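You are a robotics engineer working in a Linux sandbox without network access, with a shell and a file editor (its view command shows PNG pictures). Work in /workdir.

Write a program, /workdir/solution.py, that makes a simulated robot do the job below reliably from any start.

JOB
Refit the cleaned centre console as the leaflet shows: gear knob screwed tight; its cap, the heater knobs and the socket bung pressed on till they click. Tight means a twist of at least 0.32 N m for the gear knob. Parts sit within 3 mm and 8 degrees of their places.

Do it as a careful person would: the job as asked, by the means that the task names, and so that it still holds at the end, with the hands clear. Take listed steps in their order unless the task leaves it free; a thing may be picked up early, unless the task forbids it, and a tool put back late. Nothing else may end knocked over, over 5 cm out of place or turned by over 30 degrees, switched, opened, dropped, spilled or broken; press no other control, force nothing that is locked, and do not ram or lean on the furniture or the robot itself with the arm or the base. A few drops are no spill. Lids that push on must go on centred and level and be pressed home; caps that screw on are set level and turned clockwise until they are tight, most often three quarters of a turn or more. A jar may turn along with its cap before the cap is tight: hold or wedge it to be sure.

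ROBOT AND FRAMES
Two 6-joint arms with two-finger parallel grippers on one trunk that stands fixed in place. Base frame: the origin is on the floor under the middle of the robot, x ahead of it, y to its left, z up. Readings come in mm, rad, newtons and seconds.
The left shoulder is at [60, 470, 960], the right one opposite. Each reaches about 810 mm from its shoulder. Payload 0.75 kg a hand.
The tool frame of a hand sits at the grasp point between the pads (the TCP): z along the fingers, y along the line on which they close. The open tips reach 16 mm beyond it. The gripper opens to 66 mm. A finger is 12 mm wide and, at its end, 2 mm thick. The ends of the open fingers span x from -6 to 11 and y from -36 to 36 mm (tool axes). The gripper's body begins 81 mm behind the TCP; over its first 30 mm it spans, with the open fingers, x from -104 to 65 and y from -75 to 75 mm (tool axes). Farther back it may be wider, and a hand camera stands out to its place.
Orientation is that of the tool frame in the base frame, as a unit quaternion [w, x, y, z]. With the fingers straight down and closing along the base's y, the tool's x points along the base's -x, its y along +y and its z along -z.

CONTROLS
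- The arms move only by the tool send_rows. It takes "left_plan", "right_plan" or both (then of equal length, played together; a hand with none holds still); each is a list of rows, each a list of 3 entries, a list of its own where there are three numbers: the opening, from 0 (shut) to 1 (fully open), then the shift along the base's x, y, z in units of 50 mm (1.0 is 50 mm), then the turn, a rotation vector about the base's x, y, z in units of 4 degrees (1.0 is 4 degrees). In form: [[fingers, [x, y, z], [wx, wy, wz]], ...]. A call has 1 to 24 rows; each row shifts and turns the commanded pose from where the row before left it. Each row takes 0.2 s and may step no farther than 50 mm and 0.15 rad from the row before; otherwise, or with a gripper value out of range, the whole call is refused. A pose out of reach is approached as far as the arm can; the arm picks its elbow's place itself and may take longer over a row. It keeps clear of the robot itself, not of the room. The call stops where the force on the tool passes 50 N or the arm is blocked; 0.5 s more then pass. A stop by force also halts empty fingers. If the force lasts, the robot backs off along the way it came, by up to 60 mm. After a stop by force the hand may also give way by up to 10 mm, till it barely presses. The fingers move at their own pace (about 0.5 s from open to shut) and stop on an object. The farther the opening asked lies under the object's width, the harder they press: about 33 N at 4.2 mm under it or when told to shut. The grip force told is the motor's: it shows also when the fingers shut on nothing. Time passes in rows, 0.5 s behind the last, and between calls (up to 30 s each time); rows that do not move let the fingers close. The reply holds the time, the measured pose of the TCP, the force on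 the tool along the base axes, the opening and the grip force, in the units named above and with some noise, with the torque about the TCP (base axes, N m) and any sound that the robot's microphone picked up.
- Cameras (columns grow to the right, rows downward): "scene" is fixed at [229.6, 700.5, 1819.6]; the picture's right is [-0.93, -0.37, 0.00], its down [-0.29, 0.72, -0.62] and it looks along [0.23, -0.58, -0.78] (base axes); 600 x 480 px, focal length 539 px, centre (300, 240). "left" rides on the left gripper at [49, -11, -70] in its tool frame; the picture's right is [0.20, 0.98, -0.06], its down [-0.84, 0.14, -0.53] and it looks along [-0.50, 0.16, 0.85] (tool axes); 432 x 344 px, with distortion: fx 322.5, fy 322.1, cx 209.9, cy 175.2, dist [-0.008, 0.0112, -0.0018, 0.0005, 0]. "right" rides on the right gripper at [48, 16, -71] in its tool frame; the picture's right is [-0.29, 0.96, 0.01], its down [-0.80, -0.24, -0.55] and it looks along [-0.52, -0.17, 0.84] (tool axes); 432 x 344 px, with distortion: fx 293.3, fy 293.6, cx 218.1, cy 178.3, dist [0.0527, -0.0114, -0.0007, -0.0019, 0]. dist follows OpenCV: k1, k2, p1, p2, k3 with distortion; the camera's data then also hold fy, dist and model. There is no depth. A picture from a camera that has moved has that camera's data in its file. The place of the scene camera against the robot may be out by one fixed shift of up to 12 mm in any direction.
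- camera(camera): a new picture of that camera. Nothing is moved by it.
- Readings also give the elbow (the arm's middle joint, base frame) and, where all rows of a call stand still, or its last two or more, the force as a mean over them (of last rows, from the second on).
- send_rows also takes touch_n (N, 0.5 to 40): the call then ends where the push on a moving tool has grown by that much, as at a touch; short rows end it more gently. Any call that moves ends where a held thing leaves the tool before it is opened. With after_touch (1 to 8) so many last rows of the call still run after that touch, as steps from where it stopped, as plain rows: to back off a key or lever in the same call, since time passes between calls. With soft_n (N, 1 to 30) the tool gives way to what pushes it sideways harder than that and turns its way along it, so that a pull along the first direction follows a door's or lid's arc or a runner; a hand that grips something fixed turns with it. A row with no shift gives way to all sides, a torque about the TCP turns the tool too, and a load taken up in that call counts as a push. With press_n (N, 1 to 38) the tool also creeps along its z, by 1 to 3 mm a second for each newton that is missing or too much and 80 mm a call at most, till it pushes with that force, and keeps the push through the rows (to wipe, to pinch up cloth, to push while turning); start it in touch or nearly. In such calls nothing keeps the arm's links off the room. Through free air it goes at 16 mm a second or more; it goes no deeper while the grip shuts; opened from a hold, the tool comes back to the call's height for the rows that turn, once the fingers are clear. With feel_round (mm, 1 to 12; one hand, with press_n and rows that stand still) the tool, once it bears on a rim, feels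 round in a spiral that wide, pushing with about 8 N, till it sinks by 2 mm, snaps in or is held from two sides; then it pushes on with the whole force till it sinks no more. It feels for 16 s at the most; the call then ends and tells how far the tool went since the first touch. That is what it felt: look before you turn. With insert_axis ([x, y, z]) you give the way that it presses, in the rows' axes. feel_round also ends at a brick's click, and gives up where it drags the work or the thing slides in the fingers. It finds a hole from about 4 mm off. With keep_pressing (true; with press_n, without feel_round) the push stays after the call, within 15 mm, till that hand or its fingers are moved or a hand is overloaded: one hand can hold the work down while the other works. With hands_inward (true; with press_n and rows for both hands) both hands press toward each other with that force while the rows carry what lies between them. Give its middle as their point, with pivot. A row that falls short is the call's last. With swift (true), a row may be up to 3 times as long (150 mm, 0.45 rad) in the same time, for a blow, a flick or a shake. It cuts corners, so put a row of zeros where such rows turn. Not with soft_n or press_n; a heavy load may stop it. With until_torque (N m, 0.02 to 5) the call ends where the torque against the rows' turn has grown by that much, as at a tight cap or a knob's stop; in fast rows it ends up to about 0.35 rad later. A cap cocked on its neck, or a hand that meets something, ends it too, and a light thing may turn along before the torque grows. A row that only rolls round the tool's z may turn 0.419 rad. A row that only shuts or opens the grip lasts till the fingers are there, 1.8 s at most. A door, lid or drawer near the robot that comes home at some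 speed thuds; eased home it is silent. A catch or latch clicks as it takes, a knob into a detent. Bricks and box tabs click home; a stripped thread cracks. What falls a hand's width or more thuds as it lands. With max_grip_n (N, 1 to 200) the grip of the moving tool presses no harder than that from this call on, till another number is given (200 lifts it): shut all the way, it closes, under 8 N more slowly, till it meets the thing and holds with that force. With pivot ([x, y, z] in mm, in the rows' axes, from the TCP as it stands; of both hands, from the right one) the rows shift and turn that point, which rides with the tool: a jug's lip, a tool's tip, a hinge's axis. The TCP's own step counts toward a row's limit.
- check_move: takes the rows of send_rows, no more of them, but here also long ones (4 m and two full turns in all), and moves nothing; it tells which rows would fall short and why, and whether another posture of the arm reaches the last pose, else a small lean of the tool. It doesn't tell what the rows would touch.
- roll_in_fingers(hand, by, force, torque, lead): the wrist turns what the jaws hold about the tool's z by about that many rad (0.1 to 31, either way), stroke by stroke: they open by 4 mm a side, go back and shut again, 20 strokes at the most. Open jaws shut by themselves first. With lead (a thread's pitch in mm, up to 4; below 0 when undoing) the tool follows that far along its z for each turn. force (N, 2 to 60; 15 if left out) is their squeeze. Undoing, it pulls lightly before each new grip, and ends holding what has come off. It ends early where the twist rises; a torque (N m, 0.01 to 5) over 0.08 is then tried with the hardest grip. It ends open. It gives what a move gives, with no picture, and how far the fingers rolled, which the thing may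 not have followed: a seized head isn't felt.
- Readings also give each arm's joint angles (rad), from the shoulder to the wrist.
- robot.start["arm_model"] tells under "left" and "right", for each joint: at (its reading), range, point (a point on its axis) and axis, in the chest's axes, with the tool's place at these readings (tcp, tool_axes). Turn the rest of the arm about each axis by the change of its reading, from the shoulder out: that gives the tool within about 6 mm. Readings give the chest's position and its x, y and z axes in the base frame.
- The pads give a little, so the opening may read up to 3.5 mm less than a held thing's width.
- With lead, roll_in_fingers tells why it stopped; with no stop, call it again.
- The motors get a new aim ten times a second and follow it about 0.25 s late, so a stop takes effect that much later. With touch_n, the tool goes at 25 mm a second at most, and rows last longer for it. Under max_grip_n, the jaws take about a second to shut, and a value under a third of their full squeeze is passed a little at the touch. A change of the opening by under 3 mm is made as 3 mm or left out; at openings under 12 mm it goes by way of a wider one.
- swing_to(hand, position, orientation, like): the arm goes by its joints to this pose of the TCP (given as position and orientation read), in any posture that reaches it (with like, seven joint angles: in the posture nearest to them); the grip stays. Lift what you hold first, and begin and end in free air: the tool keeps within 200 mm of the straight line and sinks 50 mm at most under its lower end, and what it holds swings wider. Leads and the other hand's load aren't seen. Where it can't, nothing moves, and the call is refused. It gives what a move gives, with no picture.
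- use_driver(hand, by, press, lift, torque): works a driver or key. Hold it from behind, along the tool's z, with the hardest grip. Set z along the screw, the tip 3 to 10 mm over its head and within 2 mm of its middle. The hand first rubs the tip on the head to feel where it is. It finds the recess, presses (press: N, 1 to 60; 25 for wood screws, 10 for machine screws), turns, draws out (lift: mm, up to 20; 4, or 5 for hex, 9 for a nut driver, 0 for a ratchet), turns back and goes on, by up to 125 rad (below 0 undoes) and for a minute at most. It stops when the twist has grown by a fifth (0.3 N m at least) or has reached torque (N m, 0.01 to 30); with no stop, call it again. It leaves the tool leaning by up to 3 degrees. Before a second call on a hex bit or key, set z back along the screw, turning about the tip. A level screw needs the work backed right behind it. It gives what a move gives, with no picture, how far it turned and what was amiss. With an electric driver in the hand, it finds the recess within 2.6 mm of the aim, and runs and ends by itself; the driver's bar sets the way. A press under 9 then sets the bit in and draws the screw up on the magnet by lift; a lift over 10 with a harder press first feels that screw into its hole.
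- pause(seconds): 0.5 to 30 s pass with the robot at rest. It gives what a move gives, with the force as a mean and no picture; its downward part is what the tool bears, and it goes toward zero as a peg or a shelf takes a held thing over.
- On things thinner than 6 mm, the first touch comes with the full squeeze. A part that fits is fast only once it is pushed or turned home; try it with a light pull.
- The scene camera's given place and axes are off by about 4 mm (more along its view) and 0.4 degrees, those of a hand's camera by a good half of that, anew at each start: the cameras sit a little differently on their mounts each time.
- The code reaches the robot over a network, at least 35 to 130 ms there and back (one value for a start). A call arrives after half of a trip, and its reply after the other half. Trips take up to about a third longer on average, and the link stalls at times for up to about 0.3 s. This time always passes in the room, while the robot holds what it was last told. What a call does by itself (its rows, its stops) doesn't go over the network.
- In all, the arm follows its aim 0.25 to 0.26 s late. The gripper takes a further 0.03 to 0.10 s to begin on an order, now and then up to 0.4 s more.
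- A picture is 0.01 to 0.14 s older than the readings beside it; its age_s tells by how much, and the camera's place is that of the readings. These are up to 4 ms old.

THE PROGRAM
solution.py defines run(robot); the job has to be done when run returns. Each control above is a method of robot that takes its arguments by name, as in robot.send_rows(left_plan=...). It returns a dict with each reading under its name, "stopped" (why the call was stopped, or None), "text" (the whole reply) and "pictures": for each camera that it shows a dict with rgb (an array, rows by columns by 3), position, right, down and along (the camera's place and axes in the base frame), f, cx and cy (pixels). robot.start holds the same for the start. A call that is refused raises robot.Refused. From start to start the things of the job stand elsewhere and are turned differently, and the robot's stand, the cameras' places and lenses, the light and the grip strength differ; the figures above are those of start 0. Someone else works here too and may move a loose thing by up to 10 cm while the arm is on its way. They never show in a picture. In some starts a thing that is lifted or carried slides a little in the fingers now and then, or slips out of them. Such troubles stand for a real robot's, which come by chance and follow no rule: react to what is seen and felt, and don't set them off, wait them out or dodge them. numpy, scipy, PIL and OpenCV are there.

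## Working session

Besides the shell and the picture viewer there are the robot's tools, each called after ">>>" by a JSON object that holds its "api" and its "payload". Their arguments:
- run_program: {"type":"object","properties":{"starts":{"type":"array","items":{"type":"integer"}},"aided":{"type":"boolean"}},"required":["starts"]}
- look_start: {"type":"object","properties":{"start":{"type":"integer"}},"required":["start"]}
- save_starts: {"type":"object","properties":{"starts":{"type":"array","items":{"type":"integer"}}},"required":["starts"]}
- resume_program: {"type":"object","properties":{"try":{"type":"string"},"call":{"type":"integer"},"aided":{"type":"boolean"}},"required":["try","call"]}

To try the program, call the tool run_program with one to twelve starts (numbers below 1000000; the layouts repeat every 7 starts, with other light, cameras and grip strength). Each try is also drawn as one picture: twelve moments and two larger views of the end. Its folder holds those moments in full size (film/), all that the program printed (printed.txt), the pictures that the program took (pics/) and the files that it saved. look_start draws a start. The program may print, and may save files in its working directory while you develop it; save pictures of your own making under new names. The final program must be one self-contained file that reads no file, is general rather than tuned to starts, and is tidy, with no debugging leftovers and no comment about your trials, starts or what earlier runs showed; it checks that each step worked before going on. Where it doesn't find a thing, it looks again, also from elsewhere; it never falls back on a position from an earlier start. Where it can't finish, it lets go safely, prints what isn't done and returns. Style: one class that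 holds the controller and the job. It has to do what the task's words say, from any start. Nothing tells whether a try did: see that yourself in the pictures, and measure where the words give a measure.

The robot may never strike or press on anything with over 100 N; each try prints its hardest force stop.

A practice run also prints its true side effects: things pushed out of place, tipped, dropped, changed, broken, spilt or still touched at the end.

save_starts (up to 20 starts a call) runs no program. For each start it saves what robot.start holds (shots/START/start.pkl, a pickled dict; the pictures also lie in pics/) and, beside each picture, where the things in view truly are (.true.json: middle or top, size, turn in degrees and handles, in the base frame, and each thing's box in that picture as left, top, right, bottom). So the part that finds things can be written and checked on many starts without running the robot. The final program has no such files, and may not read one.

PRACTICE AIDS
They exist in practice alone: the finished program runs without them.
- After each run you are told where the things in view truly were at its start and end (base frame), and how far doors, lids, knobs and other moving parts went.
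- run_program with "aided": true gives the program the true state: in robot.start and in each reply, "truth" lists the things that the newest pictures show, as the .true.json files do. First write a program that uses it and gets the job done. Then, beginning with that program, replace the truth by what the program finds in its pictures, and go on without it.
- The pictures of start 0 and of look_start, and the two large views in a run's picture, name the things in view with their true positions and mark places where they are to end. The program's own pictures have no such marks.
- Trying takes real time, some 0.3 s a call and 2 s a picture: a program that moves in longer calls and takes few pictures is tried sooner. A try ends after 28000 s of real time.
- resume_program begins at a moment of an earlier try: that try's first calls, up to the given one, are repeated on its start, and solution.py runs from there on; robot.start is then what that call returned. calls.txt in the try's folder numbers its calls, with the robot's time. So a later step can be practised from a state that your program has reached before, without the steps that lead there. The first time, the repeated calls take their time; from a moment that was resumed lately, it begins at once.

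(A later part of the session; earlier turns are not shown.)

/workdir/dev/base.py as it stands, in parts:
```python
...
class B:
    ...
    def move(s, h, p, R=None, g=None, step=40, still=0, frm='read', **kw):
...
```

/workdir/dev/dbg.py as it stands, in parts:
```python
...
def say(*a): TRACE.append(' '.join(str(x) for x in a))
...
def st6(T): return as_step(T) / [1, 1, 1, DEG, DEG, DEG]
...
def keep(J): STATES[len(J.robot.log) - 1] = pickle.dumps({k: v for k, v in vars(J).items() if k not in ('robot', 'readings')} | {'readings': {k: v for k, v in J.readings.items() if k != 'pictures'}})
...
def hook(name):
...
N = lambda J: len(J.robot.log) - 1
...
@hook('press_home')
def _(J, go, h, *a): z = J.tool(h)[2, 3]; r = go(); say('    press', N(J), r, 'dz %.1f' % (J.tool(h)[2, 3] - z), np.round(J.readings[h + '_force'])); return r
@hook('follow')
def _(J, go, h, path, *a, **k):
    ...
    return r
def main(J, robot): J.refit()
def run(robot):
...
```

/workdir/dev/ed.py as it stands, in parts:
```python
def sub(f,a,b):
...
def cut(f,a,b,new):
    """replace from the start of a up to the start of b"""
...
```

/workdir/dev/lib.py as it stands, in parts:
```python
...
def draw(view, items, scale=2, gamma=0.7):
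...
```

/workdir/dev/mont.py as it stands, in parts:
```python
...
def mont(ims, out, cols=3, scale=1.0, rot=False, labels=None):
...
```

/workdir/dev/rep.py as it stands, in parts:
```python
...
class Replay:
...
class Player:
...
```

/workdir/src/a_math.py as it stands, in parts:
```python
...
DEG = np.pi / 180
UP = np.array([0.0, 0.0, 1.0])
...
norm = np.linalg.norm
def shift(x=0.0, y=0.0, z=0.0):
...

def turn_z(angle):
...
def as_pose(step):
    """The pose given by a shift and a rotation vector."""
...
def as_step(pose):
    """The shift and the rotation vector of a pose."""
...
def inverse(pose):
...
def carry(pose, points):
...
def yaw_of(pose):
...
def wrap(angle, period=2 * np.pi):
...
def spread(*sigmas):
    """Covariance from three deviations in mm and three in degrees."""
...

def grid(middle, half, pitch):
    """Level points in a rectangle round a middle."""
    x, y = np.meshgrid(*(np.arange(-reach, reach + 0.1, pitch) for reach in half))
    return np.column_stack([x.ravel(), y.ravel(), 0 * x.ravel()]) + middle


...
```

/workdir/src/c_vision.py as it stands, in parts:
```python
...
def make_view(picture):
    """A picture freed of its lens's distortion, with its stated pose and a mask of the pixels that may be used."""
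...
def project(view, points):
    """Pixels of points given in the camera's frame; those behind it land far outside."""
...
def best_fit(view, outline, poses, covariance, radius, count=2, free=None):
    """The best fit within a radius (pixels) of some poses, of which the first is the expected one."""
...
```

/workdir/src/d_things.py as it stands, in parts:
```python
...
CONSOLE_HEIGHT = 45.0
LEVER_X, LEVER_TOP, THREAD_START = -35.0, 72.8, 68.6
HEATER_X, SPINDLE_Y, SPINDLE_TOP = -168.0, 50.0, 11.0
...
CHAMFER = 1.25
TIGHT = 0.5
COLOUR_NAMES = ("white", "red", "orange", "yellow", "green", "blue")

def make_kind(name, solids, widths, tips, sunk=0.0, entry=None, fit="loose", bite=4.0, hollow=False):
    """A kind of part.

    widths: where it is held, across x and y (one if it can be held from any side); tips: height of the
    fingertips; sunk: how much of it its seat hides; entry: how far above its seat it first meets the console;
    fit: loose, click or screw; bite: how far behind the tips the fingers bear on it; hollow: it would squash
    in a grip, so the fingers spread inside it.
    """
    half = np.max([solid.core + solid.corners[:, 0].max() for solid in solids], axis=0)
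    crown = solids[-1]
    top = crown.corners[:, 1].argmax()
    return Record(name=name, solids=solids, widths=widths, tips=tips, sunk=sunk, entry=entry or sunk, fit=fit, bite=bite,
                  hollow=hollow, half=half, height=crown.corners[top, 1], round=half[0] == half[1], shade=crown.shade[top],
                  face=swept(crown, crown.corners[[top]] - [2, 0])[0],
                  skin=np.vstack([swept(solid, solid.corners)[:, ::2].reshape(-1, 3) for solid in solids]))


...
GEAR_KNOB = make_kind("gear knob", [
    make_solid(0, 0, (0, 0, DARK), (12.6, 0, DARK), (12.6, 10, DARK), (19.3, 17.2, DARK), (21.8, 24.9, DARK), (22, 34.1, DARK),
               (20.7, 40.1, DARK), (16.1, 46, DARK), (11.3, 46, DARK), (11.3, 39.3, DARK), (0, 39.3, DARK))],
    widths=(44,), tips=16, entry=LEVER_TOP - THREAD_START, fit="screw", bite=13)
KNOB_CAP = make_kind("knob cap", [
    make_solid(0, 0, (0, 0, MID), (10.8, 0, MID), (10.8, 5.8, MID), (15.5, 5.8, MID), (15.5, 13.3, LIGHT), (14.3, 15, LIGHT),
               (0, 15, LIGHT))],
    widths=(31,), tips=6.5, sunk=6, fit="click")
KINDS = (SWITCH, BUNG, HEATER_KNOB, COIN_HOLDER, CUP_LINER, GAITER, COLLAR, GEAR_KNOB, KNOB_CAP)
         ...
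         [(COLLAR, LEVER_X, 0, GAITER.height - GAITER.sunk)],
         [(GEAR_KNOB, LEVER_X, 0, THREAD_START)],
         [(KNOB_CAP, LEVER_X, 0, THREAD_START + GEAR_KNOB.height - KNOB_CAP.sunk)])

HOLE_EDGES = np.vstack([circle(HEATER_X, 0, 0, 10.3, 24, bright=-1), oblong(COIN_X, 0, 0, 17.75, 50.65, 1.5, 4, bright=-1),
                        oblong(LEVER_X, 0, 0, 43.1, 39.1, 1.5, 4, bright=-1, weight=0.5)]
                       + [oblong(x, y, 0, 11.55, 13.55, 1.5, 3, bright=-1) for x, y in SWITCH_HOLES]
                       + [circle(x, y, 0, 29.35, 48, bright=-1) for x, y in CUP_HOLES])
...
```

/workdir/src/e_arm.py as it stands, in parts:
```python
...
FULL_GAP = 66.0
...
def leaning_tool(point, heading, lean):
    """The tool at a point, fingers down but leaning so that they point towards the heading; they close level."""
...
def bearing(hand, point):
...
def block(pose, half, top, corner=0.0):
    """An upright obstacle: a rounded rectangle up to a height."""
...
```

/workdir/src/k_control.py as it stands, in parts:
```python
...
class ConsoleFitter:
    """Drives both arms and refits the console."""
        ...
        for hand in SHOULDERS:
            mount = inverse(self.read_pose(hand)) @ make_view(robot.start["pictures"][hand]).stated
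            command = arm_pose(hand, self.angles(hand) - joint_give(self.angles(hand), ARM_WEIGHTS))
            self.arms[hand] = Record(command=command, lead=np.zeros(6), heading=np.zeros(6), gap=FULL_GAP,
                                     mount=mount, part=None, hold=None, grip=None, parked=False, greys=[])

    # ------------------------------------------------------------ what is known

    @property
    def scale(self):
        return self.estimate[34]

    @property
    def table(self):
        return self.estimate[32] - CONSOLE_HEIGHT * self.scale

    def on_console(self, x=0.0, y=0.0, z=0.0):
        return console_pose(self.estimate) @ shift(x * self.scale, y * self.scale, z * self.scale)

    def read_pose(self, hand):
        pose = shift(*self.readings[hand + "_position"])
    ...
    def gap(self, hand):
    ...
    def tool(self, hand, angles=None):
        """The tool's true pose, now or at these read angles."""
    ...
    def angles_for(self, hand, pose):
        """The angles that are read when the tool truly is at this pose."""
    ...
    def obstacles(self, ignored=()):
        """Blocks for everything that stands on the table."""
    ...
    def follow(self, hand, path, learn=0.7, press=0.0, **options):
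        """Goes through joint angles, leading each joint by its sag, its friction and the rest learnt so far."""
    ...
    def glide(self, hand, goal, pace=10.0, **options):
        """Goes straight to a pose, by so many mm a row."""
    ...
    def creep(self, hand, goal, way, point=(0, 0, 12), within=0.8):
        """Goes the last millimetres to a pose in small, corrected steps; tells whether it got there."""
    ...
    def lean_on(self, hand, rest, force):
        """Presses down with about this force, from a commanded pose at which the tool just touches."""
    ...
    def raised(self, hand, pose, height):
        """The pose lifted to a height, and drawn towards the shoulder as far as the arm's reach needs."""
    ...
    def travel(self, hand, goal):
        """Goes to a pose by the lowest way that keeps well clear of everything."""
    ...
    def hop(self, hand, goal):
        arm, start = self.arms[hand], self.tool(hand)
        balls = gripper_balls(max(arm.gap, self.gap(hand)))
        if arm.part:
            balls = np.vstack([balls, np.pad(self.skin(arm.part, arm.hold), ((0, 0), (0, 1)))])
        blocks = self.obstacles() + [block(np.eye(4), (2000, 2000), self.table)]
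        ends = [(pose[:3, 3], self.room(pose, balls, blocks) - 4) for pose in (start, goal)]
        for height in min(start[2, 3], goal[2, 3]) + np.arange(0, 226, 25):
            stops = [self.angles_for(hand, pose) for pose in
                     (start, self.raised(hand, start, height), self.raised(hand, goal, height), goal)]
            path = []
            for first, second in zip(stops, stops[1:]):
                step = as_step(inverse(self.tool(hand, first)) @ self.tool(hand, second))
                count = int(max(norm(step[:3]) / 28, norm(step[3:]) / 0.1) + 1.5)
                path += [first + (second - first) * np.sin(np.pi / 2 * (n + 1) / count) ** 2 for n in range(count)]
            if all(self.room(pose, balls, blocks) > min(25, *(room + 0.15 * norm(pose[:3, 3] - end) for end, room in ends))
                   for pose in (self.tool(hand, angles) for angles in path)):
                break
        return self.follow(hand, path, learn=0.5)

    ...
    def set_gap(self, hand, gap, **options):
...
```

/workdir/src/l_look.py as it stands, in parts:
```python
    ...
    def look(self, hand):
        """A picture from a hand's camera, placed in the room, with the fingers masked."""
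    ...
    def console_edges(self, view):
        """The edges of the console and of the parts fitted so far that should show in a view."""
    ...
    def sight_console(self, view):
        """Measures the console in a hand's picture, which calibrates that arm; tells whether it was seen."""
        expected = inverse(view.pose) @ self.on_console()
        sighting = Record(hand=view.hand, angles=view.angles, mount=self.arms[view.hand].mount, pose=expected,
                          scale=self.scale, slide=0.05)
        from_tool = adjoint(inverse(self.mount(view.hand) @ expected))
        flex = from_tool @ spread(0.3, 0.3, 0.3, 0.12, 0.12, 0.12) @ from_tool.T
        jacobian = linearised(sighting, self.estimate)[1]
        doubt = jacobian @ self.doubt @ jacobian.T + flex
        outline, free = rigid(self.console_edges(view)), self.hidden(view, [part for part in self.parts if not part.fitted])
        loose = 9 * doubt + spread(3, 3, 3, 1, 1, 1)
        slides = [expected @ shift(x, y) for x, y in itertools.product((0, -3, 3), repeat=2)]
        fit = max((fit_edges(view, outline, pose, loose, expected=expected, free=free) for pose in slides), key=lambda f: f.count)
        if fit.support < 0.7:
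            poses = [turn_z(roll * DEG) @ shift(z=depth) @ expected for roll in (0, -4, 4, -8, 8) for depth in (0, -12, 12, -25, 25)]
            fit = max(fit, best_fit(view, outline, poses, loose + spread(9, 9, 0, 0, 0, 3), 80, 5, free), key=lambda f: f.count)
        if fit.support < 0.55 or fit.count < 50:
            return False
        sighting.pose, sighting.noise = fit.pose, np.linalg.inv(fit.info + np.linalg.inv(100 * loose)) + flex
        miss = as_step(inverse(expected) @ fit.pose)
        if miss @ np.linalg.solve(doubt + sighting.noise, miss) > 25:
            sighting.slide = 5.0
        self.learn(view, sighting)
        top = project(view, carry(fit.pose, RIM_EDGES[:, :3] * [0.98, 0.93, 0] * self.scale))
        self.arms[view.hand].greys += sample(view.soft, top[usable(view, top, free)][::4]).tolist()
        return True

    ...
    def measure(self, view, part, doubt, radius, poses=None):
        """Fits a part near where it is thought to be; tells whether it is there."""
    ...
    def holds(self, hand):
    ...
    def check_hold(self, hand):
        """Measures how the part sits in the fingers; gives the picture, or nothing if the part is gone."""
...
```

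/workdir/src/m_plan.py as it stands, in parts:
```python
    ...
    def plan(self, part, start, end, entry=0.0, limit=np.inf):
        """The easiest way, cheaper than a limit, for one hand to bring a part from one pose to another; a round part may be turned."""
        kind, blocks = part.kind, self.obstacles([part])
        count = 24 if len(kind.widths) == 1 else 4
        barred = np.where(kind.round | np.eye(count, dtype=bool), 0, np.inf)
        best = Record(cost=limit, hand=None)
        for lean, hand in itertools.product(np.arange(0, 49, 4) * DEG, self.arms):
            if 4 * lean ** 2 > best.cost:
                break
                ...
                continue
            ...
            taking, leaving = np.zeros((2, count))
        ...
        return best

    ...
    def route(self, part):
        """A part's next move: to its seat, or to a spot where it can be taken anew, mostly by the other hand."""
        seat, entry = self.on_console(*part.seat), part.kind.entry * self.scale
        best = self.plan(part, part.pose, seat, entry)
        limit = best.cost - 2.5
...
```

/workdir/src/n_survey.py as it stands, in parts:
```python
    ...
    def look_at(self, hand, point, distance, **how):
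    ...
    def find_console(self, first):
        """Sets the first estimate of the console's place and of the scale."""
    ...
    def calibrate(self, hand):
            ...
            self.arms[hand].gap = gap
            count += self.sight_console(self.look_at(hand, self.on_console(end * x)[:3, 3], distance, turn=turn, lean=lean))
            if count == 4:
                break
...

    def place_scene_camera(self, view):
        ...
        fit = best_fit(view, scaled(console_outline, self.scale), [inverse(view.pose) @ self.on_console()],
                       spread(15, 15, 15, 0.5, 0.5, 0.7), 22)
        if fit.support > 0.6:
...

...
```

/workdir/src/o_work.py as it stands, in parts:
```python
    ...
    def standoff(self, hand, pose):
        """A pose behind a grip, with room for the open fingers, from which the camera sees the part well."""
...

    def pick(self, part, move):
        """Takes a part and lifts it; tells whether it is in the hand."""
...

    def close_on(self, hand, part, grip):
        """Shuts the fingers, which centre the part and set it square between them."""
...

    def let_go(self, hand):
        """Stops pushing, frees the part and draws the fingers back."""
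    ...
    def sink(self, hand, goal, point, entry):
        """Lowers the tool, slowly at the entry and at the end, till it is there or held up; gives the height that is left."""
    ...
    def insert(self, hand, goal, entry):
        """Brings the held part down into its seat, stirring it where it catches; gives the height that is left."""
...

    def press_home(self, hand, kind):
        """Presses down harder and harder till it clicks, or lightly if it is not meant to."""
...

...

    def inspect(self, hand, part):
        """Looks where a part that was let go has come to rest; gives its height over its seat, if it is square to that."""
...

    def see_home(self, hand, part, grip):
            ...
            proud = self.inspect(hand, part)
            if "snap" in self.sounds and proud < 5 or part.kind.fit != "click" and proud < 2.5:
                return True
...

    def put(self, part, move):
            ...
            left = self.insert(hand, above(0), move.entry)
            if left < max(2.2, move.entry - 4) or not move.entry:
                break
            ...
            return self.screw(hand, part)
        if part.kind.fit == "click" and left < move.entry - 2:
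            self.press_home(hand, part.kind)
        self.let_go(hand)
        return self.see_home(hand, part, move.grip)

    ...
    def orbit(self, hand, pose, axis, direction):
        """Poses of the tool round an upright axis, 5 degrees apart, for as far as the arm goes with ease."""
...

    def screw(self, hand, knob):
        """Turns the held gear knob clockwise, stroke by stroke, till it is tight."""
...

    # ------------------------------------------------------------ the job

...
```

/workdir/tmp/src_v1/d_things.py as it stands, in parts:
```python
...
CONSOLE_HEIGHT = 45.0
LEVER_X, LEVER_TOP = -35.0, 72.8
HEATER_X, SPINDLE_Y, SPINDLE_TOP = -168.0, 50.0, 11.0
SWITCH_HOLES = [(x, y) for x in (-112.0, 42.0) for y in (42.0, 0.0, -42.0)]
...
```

```bash
cd /workdir && cat dev/mont.py dev/lib.py tmp/sw.py; grep -A14 "  screw" runs/020_start1/trace.txt | cut -c1-170; ls runs/020_start1/*.jpg | tail -30 | xargs -n1 basename | tr '\n' ' '
```

```text
import sys, numpy as np, cv2
def mont(ims, out, cols=3, scale=1.0, rot=False, labels=None):
    L=[]
    for i,im in enumerate(ims):
        if isinstance(im,str): im=cv2.imread(im)[:,:,::-1]
        if im.ndim==2: im=np.dstack([im]*3)
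        im=np.clip(im,0,255).astype(np.uint8)
        if rot: im=im[::-1,::-1]
        im=np.ascontiguousarray(cv2.resize(np.ascontiguousarray(im),None,fx=scale,fy=scale,interpolation=cv2.INTER_CUBIC if scale>1 else cv2.INTER_AREA))
        if labels is not None: cv2.putText(im,str(labels[i]),(4,14),0,0.5,(255,255,0),1)
        L.append(im)
    h=max(i.shape[0] for i in L); w=max(i.shape[1] for i in L)
    rows=(len(L)+cols-1)//cols
    M=np.zeros((rows*h,min(cols,len(L))*w,3),np.uint8)
    for k,i in enumerate(L): M[k//cols*h:k//cols*h+i.shape[0],k%cols*w:k%cols*w+i.shape[1]]=i
    cv2.imwrite(out,M[:,:,::-1])
if __name__=='__main__':
    mont(sys.argv[5:],sys.argv[1],int(sys.argv[2]),float(sys.argv[3]),int(sys.argv[4]),[a.split('/')[-1][:-4] for a in sys.argv[5:]])
import glob, sys, pickle, json, time
sys.path.insert(0,'/workdir/dev')
from mont import mont
import geo
for f in sorted(glob.glob('/workdir/src/[a-z]_*.py')): exec(compile(open(f).read(), f, 'exec')) if f[-3:]=='.py' and f.split('/')[-1][0]<'k' else None
def draw(view, items, scale=2, gamma=0.7):
    im=np.ascontiguousarray(cv2.resize((255*(view.rgb/255)**gamma).astype('u1'),None,fx=scale,fy=scale,interpolation=cv2.INTER_CUBIC))
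    for pose,pts,col in items:
        uv=project(view,carry(pose,pts[:,:3]))
        for i,u in enumerate(uv):
            c=col if isinstance(col,tuple) else ((0,255,0) if col[i]>.5 else (255,0,0))
            if abs(u).max()<2000: cv2.circle(im,tuple(np.int32(((u+.5)*scale-.5)*16).tolist()),int(8*max(scale,1.5)),c,-1,16,4)
    return im
def T_of(p,R):
    T=shift(*p); T[:3,:3]=R; return T
def tool_of(r,h): return T_of(r[h+'_position'],geo.q2m(r[h+'_orientation']))
def gn(res, x, nprior, its=3, c=0.7, eps=1e-4):
    """IRLS Gauss-Newton; the first nprior residuals are not robustified"""
    x=np.array(x,float)
    for _ in range(its):
        r=res(x); J=np.array([(res(x+eps*e)-r)/eps for e in np.eye(len(x))]).T; d=np.zeros(len(x))
        for _ in range(8):
            w=1/(1+((r+J@d)/c)**2); w[:nprior]=1
            H=J.T@(J*w[:,None])+1e-9*np.eye(len(x)); d=-np.linalg.solve(H,J.T@(w*r))
        x=x+d
    return Record(x=x,fun=res(x),sd=np.sqrt(np.diag(np.linalg.inv(H))))
import sys; sys.path.insert(0,'/workdir/dev')
from rep import *
def cases(f='/workdir/tmp/cap.pkl'):
    out=[]
    for tag,n,b in pickle.load(open(f,'rb')):
        d,e=pickle.loads(b); J=object.__new__(ConsoleFitter); vars(J).update(d)
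        for p in J.parts: p.kind=[k for k in KINDS if k.name==p.kind.name][0]
        J.robot=Record(log=[(0,0,e[-1] if tag!='m' else {})]*(n+1),camera=lambda camera,e=e:e[-1])
        out.append((tag,n,J,e))
    return out
if __name__=='__main__':
    C=[]
    for tag,n,J,e in cases():
        if tag=='m' and e[1].kind is SWITCH and n not in(88,109):
            v,p=e; J.measure(v,p,spread(8,8,1,.4,.4,6),40); C.append((n,v,inverse(v.pose)@shift(*p.pose[:2,3],J.table)@turn_z(yaw_of(p.pose)),spread(8,8,1,.4,.4,6),J.scale))
        if tag=='h' and J.arms[e[0]].part.kind is SWITCH and n in(123,158,293,332,364,688):
            a=J.arms[e[0]]; turn=adjoint(inverse(a.hold)@inverse(a.grip.pose)@a.grip.contact)
            C.append((n,J.look(e[0]),inverse(J.mount(e[0]))@a.hold,turn@spread(1,.5,1,.5,.8,.6)@turn.T,J.scale))
    def solids(p):
        z0,d,hb,za,zb,z1,r=p; A=np.array([0,30,60,90])*DEG
        return [make_solid(9.9+d,11.9+d,(0,z0,DARK),(.1,z0,DARK),(.1,hb,DARK),(0,hb+.2,DARK)),
                make_solid(11-r,13-r,(0,za,MID),(r*.8,za,MID),(r,zb,MID),*[(r*np.cos(a)+.05*(a>1.5),z1-r+r*np.sin(a),MID) for a in A],(0,z1,MID))]
    def run_(p,show=False):
        so=solids(p); tot=0; ims=[]
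        for n,v,exp,cov,k in C:
            f=fit_edges(v,scaled(lambda eye:solids_outline(so,eye),k),exp,cov,(6,3,2))
            s=np.average(f.on_edge*np.exp(-.5*(f.miss/.8)**2),weights=f.edges[:,7]); tot+=s-0.004*f.strain**2
            if show: print(n,'%.2f'%f.support,st6(inverse(exp)@f.pose)); c=project(v,carry(f.pose,[0,0,13])).astype(int)*2; ims.append(np.pad(draw(v,[(f.pose,f.edges,f.on_edge)],2),((160,160),(160,160),(0,0)))[c[1]:c[1]+320,c[0]:c[0]+320])
        if show: mont(ims,'tmp/m.png',5,.9,True)
        return tot/len(C)
    p=np.array([.8,1,13.8,14.4,15.5,26,2.1]); b=run_(p); print(b)
    for step in (.2,.2,.1,.1):
        for i in range(len(p)):
            for s in (step,-step):
                while True:
                    q=p.copy(); q[i]+=s; v=run_(q)
                    if v>b: p,b=q,v
                    else: break
        print(p,b)
    run_(p,True)
  screw 849
    turn 850 True -35 [-0.8  0.7 67.9] [-13. -16.   2.] [0.3, -0.48, 0.19] 41.9
    measure 855 True [-1.  -0.1 -0.3  0.  -0.   0. ] 0.64 0.64 0.64 seen 1.00 TRUE-est [ 0.5 -0.5 -0.4] tilt 0
    creep 860 True 5 -1.3 [-0.2 -0.6  0. ]
    turn 862 True -119 [-0.2 -0.  66.9] [ 7.  7. -0.] [-0.12, 0.03, 0.14] 41.3
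    measure 866 True [-0.3  0.4  0.2 -0.1 -0.  -0. ] 0.69 0.69 0.69 seen 1.00 TRUE-est [ 0.5 -0.4 -0.8] tilt 0
    creep 868 True 2 0.4 [0.1 0.1 0. ]
    turn 870 True -120 [-0.1  0.1 66.6] [5. 5. 0.] [0.63, -0.35, 0.16] 41.9
    measure 874 True [-0.5  0.5 -0.2 -0.1 -0.  -0. ] 0.70 0.70 0.71 seen 1.00 TRUE-est [ 0.5 -0.6 -0.2] tilt 0
    creep 875 True 1 -0.5 [-0.3 -0.9  0. ]
    turn 877 True -120 [ 0.   0.  66.2] [2. 2. 0.] [0.03, -0.08, 0.13] 41.6
    measure 881 True [-0.2  0.4 -0.2 -0.  -0.  -0. ] 0.70 0.70 0.70 seen 1.00 TRUE-est [ 0.5 -0.3 -0.8] tilt 0
    creep 883 True 2 0.5 [-0.9  0.2  0. ]
    turn 885 True -120 [-0.2 -0.3 65.6] [ 6.  6. -0.] [0.06, -0.06, 0.13] 42.2
    measure 889 True [-0.1  0.3 -0.1 -0.1 -0.  -0. ] 0.70 0.69 0.70 seen 0.99 TRUE-est [ 0.6 -0.4 -0.2] tilt 0
o0825i.jpg o0829m.jpg o0839h.jpg o0842h.jpg o0855m.jpg o0866m.jpg o0874m.jpg o0881m.jpg o0889m.jpg o0895m.jpg o0901m.jpg o0907m.jpg o0913m.jpg o0921m.jpg o0935m.jpg o0941m.jpg o0947m.jpg o0953m.jpg o0961m.jpg o0968m.jpg o0974m.jpg o0980m.jpg o0989m.jpg o0995m.jpg o1002i.jpg o1004m.jpg o1017h.jpg o1020h.jpg o1042i.jpg o1060i.jpg 
```

```bash
cd /workdir && grep -A200 "  screw" runs/020_start0/trace.txt | grep measure | cut -c1-130 | sed -n '1,24p;' | awk 'NR%4==1'; A=runs/020_start1; B=runs/020_start0; python dev/mont.py tmp/m.png 3 0.8 0 $A/o0829m.jpg $A/o0842h.jpg $A/o0901m.jpg $A/o1002i.jpg $(ls $B/o07*m.jpg | sed -n '2p;8p')
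```

```text
    measure 686 True [-0.   0.1  0.3 -0.  -0.  -0. ] 0.61 0.61 0.61 seen 0.99 TRUE-est [1.  0.1 0.4] tilt 0
    measure 720 True [ 0.  -1.   0.6  0.   0.1 -0. ] 0.68 0.62 0.43 seen 0.96 TRUE-est [ 0.9  1.2 -0.2] tilt 0
    measure 751 True [ 1.1 -1.4  0.5 -0.   0.   0. ] 0.52 0.54 0.52 seen 0.96 TRUE-est [ 1.2  1.5 -1.4] tilt 0
    measure 782 True [ 0.9 -1.6 -0.3 -0.   0.  -0. ] 0.45 0.51 0.47 seen 0.94 TRUE-est [ 1.3  1.3 -1.8] tilt 0
    measure 812 True [ 1.4 -1.  -0.8 -0.   0.1 -0. ] 0.54 0.51 0.36 seen 0.92 TRUE-est [-0.1  2.  -0.6] tilt 0
    measure 843 True [ 1.2 -2.3  0.4  0.1  0.  -0. ] 0.44 0.52 0.59 seen 0.92 TRUE-est [-0.1  3.  -2.1] tilt 0
```

View /workdir/tmp/m.png

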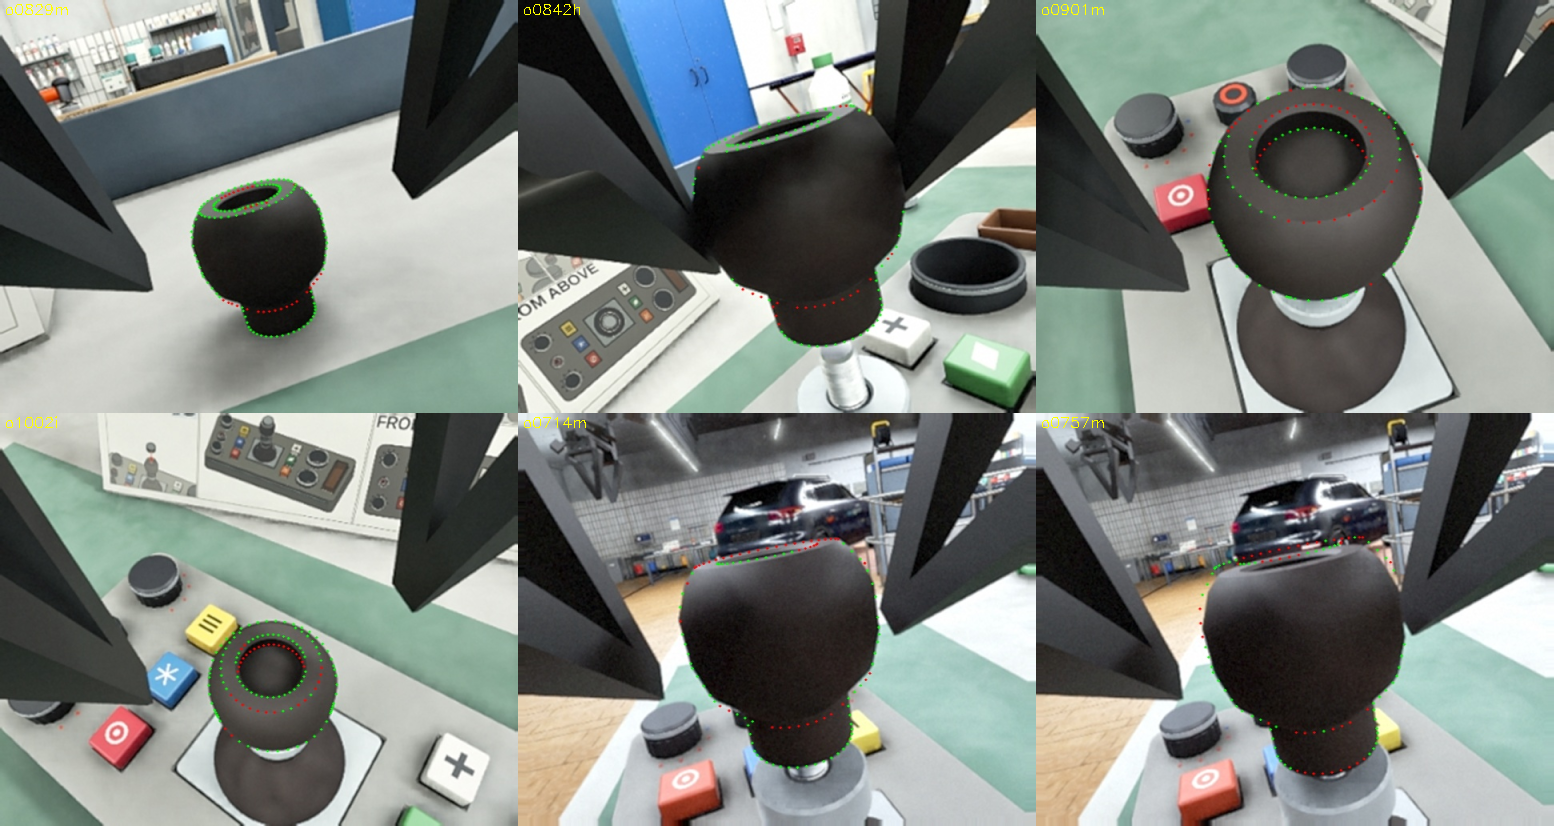

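```bash
cd /workdir && cat > tmp/cal.py <<'E'
import sys; sys.path.insert(0,'dev')
from rep import *
R=Replay(sys.argv[1]); P=Player(R.log,0); P.start=R.log[0][2]; P.Refused=Exception
J=ConsoleFitter(P)
cams=[n for n,e in enumerate(R.log[:30]) if e[0]=='camera']
J.find_console(make_view(R.log[cams[0]][2]['pictures']['scene'])); print(J.estimate[30:]*[1,1,1,57.3,100])
ims=[]
for n in cams[1:]:
    J.readings.update(R.log[n-1][2]); J.readings.update(R.log[n][2]); J.robot=Record(log=R.log[:n+1],camera=lambda camera: R.log[n][2])
    v=J.look(R.log[n][1]['camera']); exp=inverse(v.pose)@J.on_console(); e0=J.console_edges(v)
    fits=[]; fe=S.fit_edges
    def tap(*a,**k): f=fe(*a,**k); fits.append(f); return f
    S.fit_edges=tap; t=time.time(); r=J.sight_console(v); S.fit_edges=fe
    f=max(fits,key=lambda f:f.count); print(n,r,st6(inverse(exp)@f.pose),['%.2f/%d'%(f.support,f.count) for f in fits[-5:]],'%.1fs'%(time.time()-t))
    ims.append(draw(v,[(exp,e0,(0,0,255)),(f.pose,f.edges,f.on_edge)],1.2))
mont(ims[:3],'tmp/m.png',3,1,True); print(J.estimate[:6]/DEG,J.estimate[6:12],J.estimate[30:]*[1,1,1,57.3,100])
E
python tmp/cal.py 020_start1
```

```text
[ 508.06 -168.71  783.1   -76.97   95.78]
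6 False [-25.81  -1.65   1.2   -1.65  -1.27   3.84] ['0.50/289', '0.46/277', '0.51/290', '0.45/263', '0.49/284'] 0.5s
8 False [ 14.18 -43.19  11.81   3.37  -0.86  -8.76] ['0.27/38', '0.30/37', '0.28/37', '0.33/46', '0.20/34'] 0.5s
11 True [-38.73   7.92   7.89  -2.29  -3.45   2.72] ['0.70/383', '0.29/159', '0.28/169', '0.46/273', '0.33/187'] 0.6s
13 True [-3.67  3.13 -1.08  0.02 -0.12  0.41] ['0.64/242', '0.89/344', '0.56/219', '0.46/181', '0.55/218'] 0.1s
15 True [ 0.18 -0.3  -0.84  0.12 -0.02 -0.19] ['0.91/303', '0.91/303', '0.91/303', '0.91/303', '0.91/303'] 0.1s
17 True [-0.32 -0.78  0.34 -0.2  -0.03  0.12] ['0.95/624', '0.95/625', '0.95/623', '0.95/622', '0.95/624'] 0.1s
21 True [ 15.85 -15.22  -4.27  -1.71  -3.02   4.43] ['0.96/349', '0.96/349', '0.96/349', '0.96/349', '0.96/349'] 0.5s
23 True [-0.51  0.17  0.94 -0.38  0.43  0.18] ['0.97/253', '0.97/253', '0.97/253', '0.91/227', '0.97/252'] 0.1s
25 True [ 0.16  0.75  0.34 -0.05  0.08 -0.09] ['0.82/140', '0.98/163', '0.75/127', '0.67/108', '0.98/163'] 0.1s
27 True [ 0.24 -0.09  0.18  0.   -0.04 -0.19] ['0.97/396', '0.97/396', '0.97/395', '0.96/394', '0.97/395'] 0.1s
29 False [0. 0. 0. 0. 0. 0.] ['0.00/0', '0.00/0', '0.00/0', '0.00/0', '0.00/0'] 0.0sTraceback (most recent call last):
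  File "/workdir/tmp/cal.py", line 15, in <module>
    ims.append(draw(v,[(exp,e0,(0,0,255)),(f.pose,f.edges,f.on_edge)],1.2))
                                                  ^^^^^^^
AttributeError: 'types.SimpleNamespace' object has no attribute 'edges'
```

View /workdir/tmp/m.png

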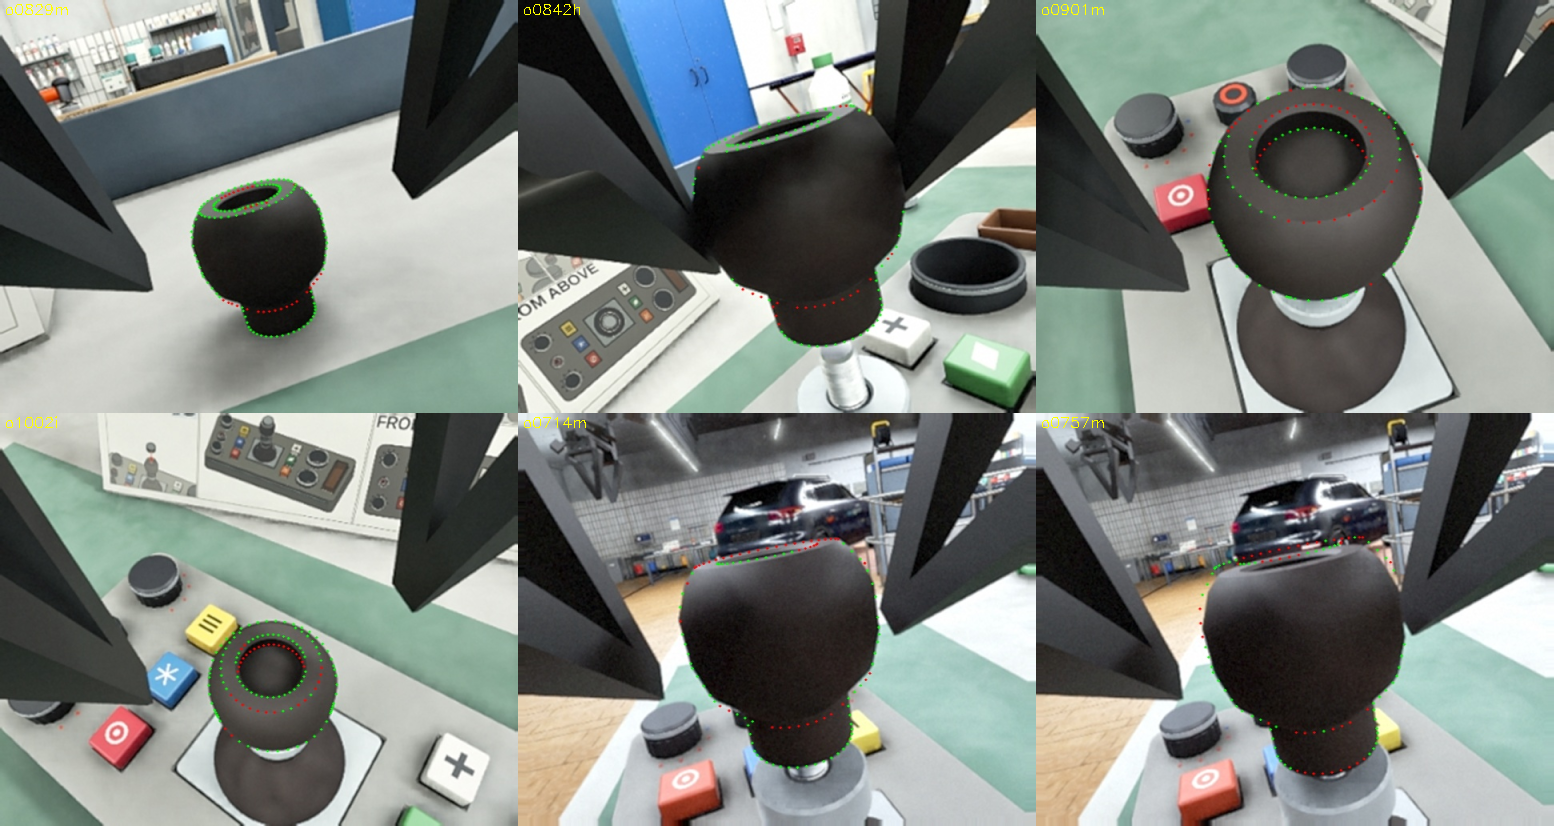

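```bash
cd /workdir && cat > tmp/fc.py <<'E'
import sys; sys.path.insert(0,'dev')
from rep import *
import json
ims=[]
def go(start,pic,truth,tag):
    J=ConsoleFitter(Record(start=start)); v=make_view(pic); fits=[]; fe=S.fit_edges
    def tap(*a,**k): f=fe(*a,**k); fits.append(f); return f
    S.fit_edges=tap
    try: J.find_console(v)
    except Exception as e: print(tag,'fail')
    S.fit_edges=fe; f=max(fits,key=lambda f:f.count*f.support); c=[t for t in truth if t['name']=='centre console'][0]
    T=shift(*c['centre'][:2],c['foot_top_z'][0]+45*c['size'][0]/400)@turn_z(c['yaw']*DEG)
    print(tag,J.estimate[30:33]-T[:3,3],'%.1f k%.3f sup %.2f'%(wrap(J.estimate[33]-yaw_of(T))/DEG,J.scale-c['size'][0]/400,f.support),end=' | ')
    return v,f,T,c
R=Replay('020_start1'); n=[n for n,e in enumerate(R.log[:30]) if e[0]=='camera'][0]
v,f,T,c=go(R.log[0][2],R.log[n][2]['pictures']['scene'],R.log[n][2]['truth'],'run1'); k=c['size'][0]/400
im=draw(v,[(inverse(v.pose)@T,HOLE_EDGES*k,(0,0,255)),(f.pose,f.edges,f.on_edge)],3); u=(project(v,carry(f.pose,[0,0,0]))*3).astype(int)
mont([im[u[1]-260:u[1]+260,u[0]-300:u[0]+300]],'tmp/m.png')
for s in range(0,20):
    st=pickle.load(open(f'shots/{s}/start.pkl','rb')); tr=json.load(open(glob.glob(f'shots/{s}/pics/*scene*.true.json')[0]))
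    go(st,st['pictures']['scene'],tr if isinstance(tr,list) else list(tr.values())[-1],s)
E
python tmp/fc.py
```

```text
run1 [  4.06 -41.71   7.77] -1.0 k-0.027 sup 0.87 | 0 [-12.59  -1.6   -0.93] -0.2 k0.002 sup 0.92 | 1 [  4.05 -41.67   7.76] -0.9 k-0.028 sup 0.92 | 2 [25.33 -4.85 -1.12] -0.2 k-0.003 sup 0.96 | 3 [15.16 -6.54  4.75] -0.1 k-0.006 sup 0.92 | 4 [ 6.17 19.01 -1.61] 0.2 k0.009 sup 0.93 | 5 [ 17.65 -13.44  -7.56] -0.1 k0.010 sup 0.93 | 6 [-2.21  1.23  9.56] 0.4 k-0.010 sup 0.77 | 7 [ 5.64 -5.49 -0.59] 0.1 k0.009 sup 0.95 | 8 [-16.52 -35.36   7.94] -0.1 k-0.024 sup 0.95 | 9 [ 2.94 -9.01 -1.5 ] -0.2 k-0.011 sup 0.80 | 10 fail
10 [-522.    181.   -777.64] 97.0 k0.052 sup 0.52 | 11 [-5.79 -4.36 -2.27] 0.3 k-0.006 sup 0.95 | 12 [-4.14 -2.62 -7.44] -0.0 k0.012 sup 0.95 | 13 [ -9.69 -13.27   9.11] 0.2 k-0.020 sup 0.94 | 14 [19.09 10.01 -1.12] 0.1 k-0.003 sup 0.91 | 15 [ -2.17 -12.16   8.11] -0.1 k-0.020 sup 0.93 | 16 [-13.16 -11.51  -1.96] 0.1 k-0.021 sup 0.92 | 17 [10.5  -0.83  4.7 ] 0.2 k-0.007 sup 0.96 | 18 [ 4.99 15.72 -1.49] -0.0 k0.011 sup 0.95 | 19 [-17.29  14.75  -6.83] 0.5 k0.026 sup 0.94 | 
```

View /workdir/tmp/m.png

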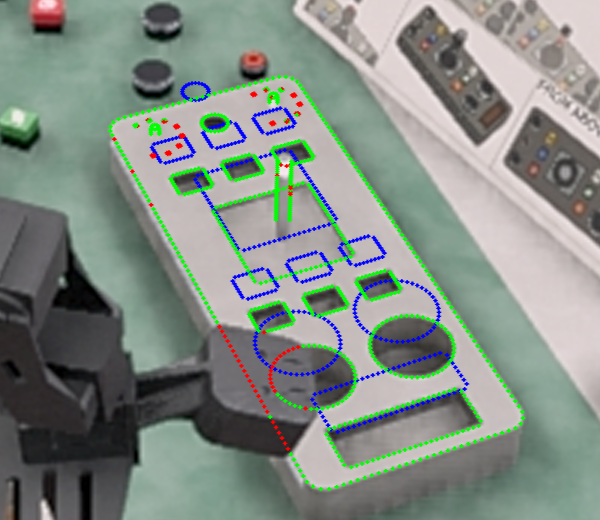

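```bash
cd /workdir && cat > tmp/e.py <<'E'
import sys; sys.path.insert(0,'dev')
from ed import *
sub('src/l_look.py','''            poses = [turn_z(roll * DEG) @ shift(z=depth) @ expected for roll in (0, -4, 4, -8, 8) for depth in (0, -12, 12, -25, 25)]
            fit = max(fit, best_fit(view, outline, poses, loose + spread(9, 9, 0, 0, 0, 3), 80, 5, free), key=lambda f: f.count)
''','''            pushed = spread(9, 9, 0, 0, 0, 3)
            fit = max(fit, best_fit(view, outline, scatter(expected, 1.5 * doubt + pushed, 80), loose + pushed, 70, 6, free),
                      key=lambda f: f.count)
''')
sub('src/a_math.py','''def grid(middle''','''def scatter(pose, covariance, count):
    """A pose and some more that are strewn round it."""
    return [pose] + [pose @ as_pose(step) for step in np.random.default_rng(0).multivariate_normal(np.zeros(6), covariance, count)]


def grid(middle''')
sub('src/n_survey.py','''            count += self.sight_console(self.look_at(hand, self.on_console(end * x)[:3, 3], distance, turn=turn, lean=lean))
''','''            point = self.on_console(end * x)[:3, 3]
            count += self.sight_console(self.look_at(hand, point, distance if count else 280, turn=turn, lean=lean))
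''')
sub('src/n_survey.py','spread(15, 15, 15, 0.5, 0.5, 0.7), 22)','spread(30, 30, 20, 0.5, 0.5, 0.7), 40)')
sub('src/d_things.py','LEVER_X, LEVER_TOP, THREAD_START = -35.0, 72.8, 68.6','LEVER_X, LEVER_TOP = -35.0, 72.8\nTHREAD_START, THREAD_END = 68.6, 58.0')
sub('src/d_things.py','TIGHT = 0.5\n','SNUG, TIGHT = 0.4, 0.8  # torques as read, which include about 0.2 N m of the wrist\'s friction\nHARDEST_PRESS = 36\n')
sub('src/d_things.py','''[(GEAR_KNOB, LEVER_X, 0, THREAD_START)],
         [(KNOB_CAP, LEVER_X, 0, THREAD_START +''','''[(GEAR_KNOB, LEVER_X, 0, THREAD_END)],
         [(KNOB_CAP, LEVER_X, 0, THREAD_END +''')
sub('src/d_things.py','tips=6.5, sunk=6','tips=8, sunk=6')
sub('src/d_things.py','''round=half[0] == half[1], shade=crown.shade[top],
                  face=''','''round=half[0] == half[1], shade=crown.shade[top],
                  open=crown.corners[-1, 1] < crown.corners[top, 1], face=''')
sub('src/m_plan.py','''        seat, entry = self.on_console(*part.seat), part.kind.entry * self.scale
''','''        seat = self.on_console(*part.seat[:2], THREAD_START if part.kind.fit == "screw" else part.seat[2])
        entry = part.kind.entry * self.scale
''')
sub('src/m_plan.py','kind, blocks = part.kind, self.obstacles([part])','kind, blocks = part.kind, self.obstacles([part]) + [self.bench]')
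sub('src/k_control.py','blocks = self.obstacles() + [block(np.eye(4), (2000, 2000), self.table)]','blocks = self.obstacles() + [self.bench]')
sub('src/k_control.py','''    def on_console(''','''    @property
    def bench(self):
        return block(np.eye(4), (2000, 2000), self.table)

    def on_console(''')
cut('src/o_work.py','    def pick(','    def close_on','''    def take(self, hand, part, grip):
        """Goes in from the standoff and grips a part; tells whether it got there."""
        self.arms[hand].gap, goal = grip.loose, part.pose @ grip.pose
        if self.glide(hand, goal @ shift(z=-20 - part.kind.bite)) and self.creep(hand, goal, goal[:3, 2]):
            self.close_on(hand, part, grip)
            return True
        self.let_go(hand)
        return False

    def pick(self, part, move):
        """Takes a part and lifts it; tells whether it is in the hand."""
        hand, planned = move.hand, part.pose
        self.arms[hand].gap = FULL_GAP
        if not self.travel(hand, self.standoff(hand, part.pose @ move.grip.pose)):
            return False
        part.lost = not self.measure(self.look(hand), part, spread(8, 8, 1, 0.4, 0.4, 6), 40)
        moved = norm(as_step(inverse(planned) @ part.pose) * [1, 1, 1, 60, 60, 60]) > 12
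        if part.lost or moved or not self.take(hand, part, move.grip):
            return False
        start = self.tool(hand)
        if self.glide(hand, self.raised(hand, start, start[2, 3] + 20)) and self.check_hold(hand):
            return True
        self.glide(hand, start)
        self.let_go(hand)
        return False

''')
cut('src/o_work.py','    def press_home(','    def inspect','''    def press_home(self, hand, depth):
        """Presses down harder and harder, following the part, till it clicks or has gone this far."""
        rest, start = self.arms[hand].command, self.tool(hand)[2, 3]
        force = sunk = 0
        while max(force, self.readings[hand + "_force"][2]) <= HARDEST_PRESS and sunk < depth and "snap" not in self.sounds:
            if not self.lean_on(hand, shift(z=-sunk) @ rest, force):
                break
            before, sunk = sunk, start - self.tool(hand)[2, 3]
            force += 4 * (sunk - before < 2)

    def press_again(self, hand, part, grip, proud):
        """Presses on the middle of a part with the shut fingers; an open one is gripped for it instead."""
        if part.kind.open:
            if not self.take(hand, part, grip):
                return
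        else:
            top, corner = carry(part.pose, part.kind.height * self.scale * UP), np.array([8 if grip.lean else 3, 0, 16])
            goal = leaning_tool(top, bearing(hand, top), grip.lean) @ shift(*-corner)
            self.set_gap(hand, 0)
            self.travel(hand, self.raised(hand, goal, goal[2, 3] + 15))
            self.creep(hand, shift(z=3) @ goal, -UP, corner)
            self.sink(hand, shift(z=-proud - 3) @ goal, corner, 0)
        self.press_home(hand, proud + 5)
        self.let_go(hand)

''')
cut('src/o_work.py','            if "snap" in self.sounds and proud','    def put','''            if "snap" in self.sounds and proud < 5 or part.kind.fit != "click" and proud < 2:
                return True
            if proud > part.kind.entry + 3 * (not part.kind.open) or presses == 2:
                return False
            self.press_again(hand, part, grip, proud)

''')
sub('src/o_work.py','''        if part.kind.fit == "click" and left < move.entry - 2:
            self.press_home(hand, part.kind)
''','''        if left < move.entry - 2 and (part.kind.fit == "click" or left > 1.5):
            self.press_home(hand, left + (6 if part.kind.fit == "click" else 3))
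''')
sub('src/o_work.py','if left < max(2.2, move.entry - 4) or not move.entry:','if left < max(2.2, move.entry - 2) or not move.entry:')
cut('src/o_work.py','    def screw(','    # ------------------------------------------------------------ the job','''    def stroke(self, hand, knob, torque):
        """Turns the held knob clockwise as far as the arm goes, in small steps once it resists; gives the last torque."""
        arm = self.arms[hand]
        waist = arm.grip.contact[:3, 3]
        axis = carry(self.tool(hand) @ arm.hold, waist)
        upright = shift(*axis) @ turn_z(yaw_of(self.tool(hand) @ arm.hold)) @ shift(*-waist)
        path = [self.angles_for(hand, pose) for pose in self.orbit(hand, upright @ inverse(arm.hold), axis, -1)[1:]]
        while path and torque < TIGHT:
            count = 1 if torque > SNUG else 3
            if not self.follow(hand, path[:count], learn=0, press=4):
                break
            path, torque = path[count:], self.readings[hand + "_ft_torque"][2]
        knob.pose = shift(*carry(self.tool(hand) @ arm.hold, waist) - waist)
        return torque

    def regrip(self, hand, knob, middle):
        """Opens, swings back round the knob from a middle grip and takes it again; tells whether it is held."""
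        self.glide(hand, self.tool(hand), learn=0)
        self.set_gap(hand, FULL_GAP)
        axis, pose = knob.pose[:3, 3], knob.pose @ middle.pose
        path = self.orbit(hand, pose, axis, -1)[12::-1] + self.orbit(hand, pose, axis, 1)[1:13]
        first = np.argmin([norm(as_step(inverse(self.tool(hand)) @ pose)[3:]) for pose in path])
        self.follow(hand, [self.angles_for(hand, pose) for pose in path[first:][-24:]], learn=0.4)
        self.measure(self.look(hand), knob, spread(2.5, 2.5, 2, 0.4, 0.4, 0), 14)
        knob.pose = shift(*knob.pose[:3, 3])
        grip = self.grip(knob.kind, middle.heading + yaw_of(path[-1] @ inverse(pose)), middle.lean)
        self.creep(hand, knob.pose @ grip.pose, -UP, (3, 0, 3), within=1.2)
        self.close_on(hand, knob, grip)
        return self.holds(hand)

    def screw(self, hand, knob):
        """Turns the held gear knob, stroke by stroke; tells whether it ended tight and down on the collar."""
        axis = self.on_console(LEVER_X)[:3, 3]
        grips = [self.grip(knob.kind, bearing(hand, axis), lean * DEG) for lean in range(0, 45, 4)]
        middle = max(grips, key=lambda grip: min(len(self.orbit(hand, shift(*knob.pose[:3, 3]) @ grip.pose, axis, 1)), 13))
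        torque = 0
        for _ in range(90):
            torque = self.stroke(hand, knob, torque)
            if torque >= TIGHT or not self.regrip(hand, knob, middle):
                break
        self.let_go(hand)
        return self.inspect(hand, knob) < 3 and torque >= TIGHT

''')
cut('dev/dbg.py',"@hook('follow')","def main",'''@hook('stroke')
def _(J, go, h, knob, *a):
    keep(J); b = J.tool(h); n = N(J); r = go()
    say('    turn', N(J), '%.0f' % (yaw_of(J.tool(h) @ inverse(b)) / DEG), (inverse(J.on_console(LEVER_X)) @ knob.pose)[:3, 3] / J.scale, np.round(J.readings[h + '_force']), [int(100 * e[2][h + '_ft_torque'][2]) for e in J.robot.log[n + 1:]], J.gap(h)); return r
''')
sub('dev/dbg.py',"say('    press', N(J), r, 'dz","say('    press', N(J), 'dz")
sub('dev/dbg.py','< 1900','< 2400')
E
python tmp/e.py && python dev/build.py dev/dbg.py && sed -i 's/R.log\[:30\]/R.log[:28]/' tmp/cal.py && python tmp/cal.py 020_start1 | head -4
```

```text
[ 508.06 -168.71  783.1   -76.97   95.78]
6 False [-25.36  -1.16   0.6   -1.57  -1.46   3.62] ['0.51/292', '0.43/229', '0.44/264', '0.44/210', '0.44/207'] 1.1s
8 False [ 41.15 -23.16  57.03  -0.36  -5.1  -16.02] ['0.42/49', '0.30/48', '0.39/61', '0.30/50', '0.42/58'] 0.9s
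11 True [-40.21   7.74   7.48  -2.47  -3.81   2.92] ['0.43/221', '0.47/230', '0.35/183', '0.34/207', '0.44/222'] 1.2s
```

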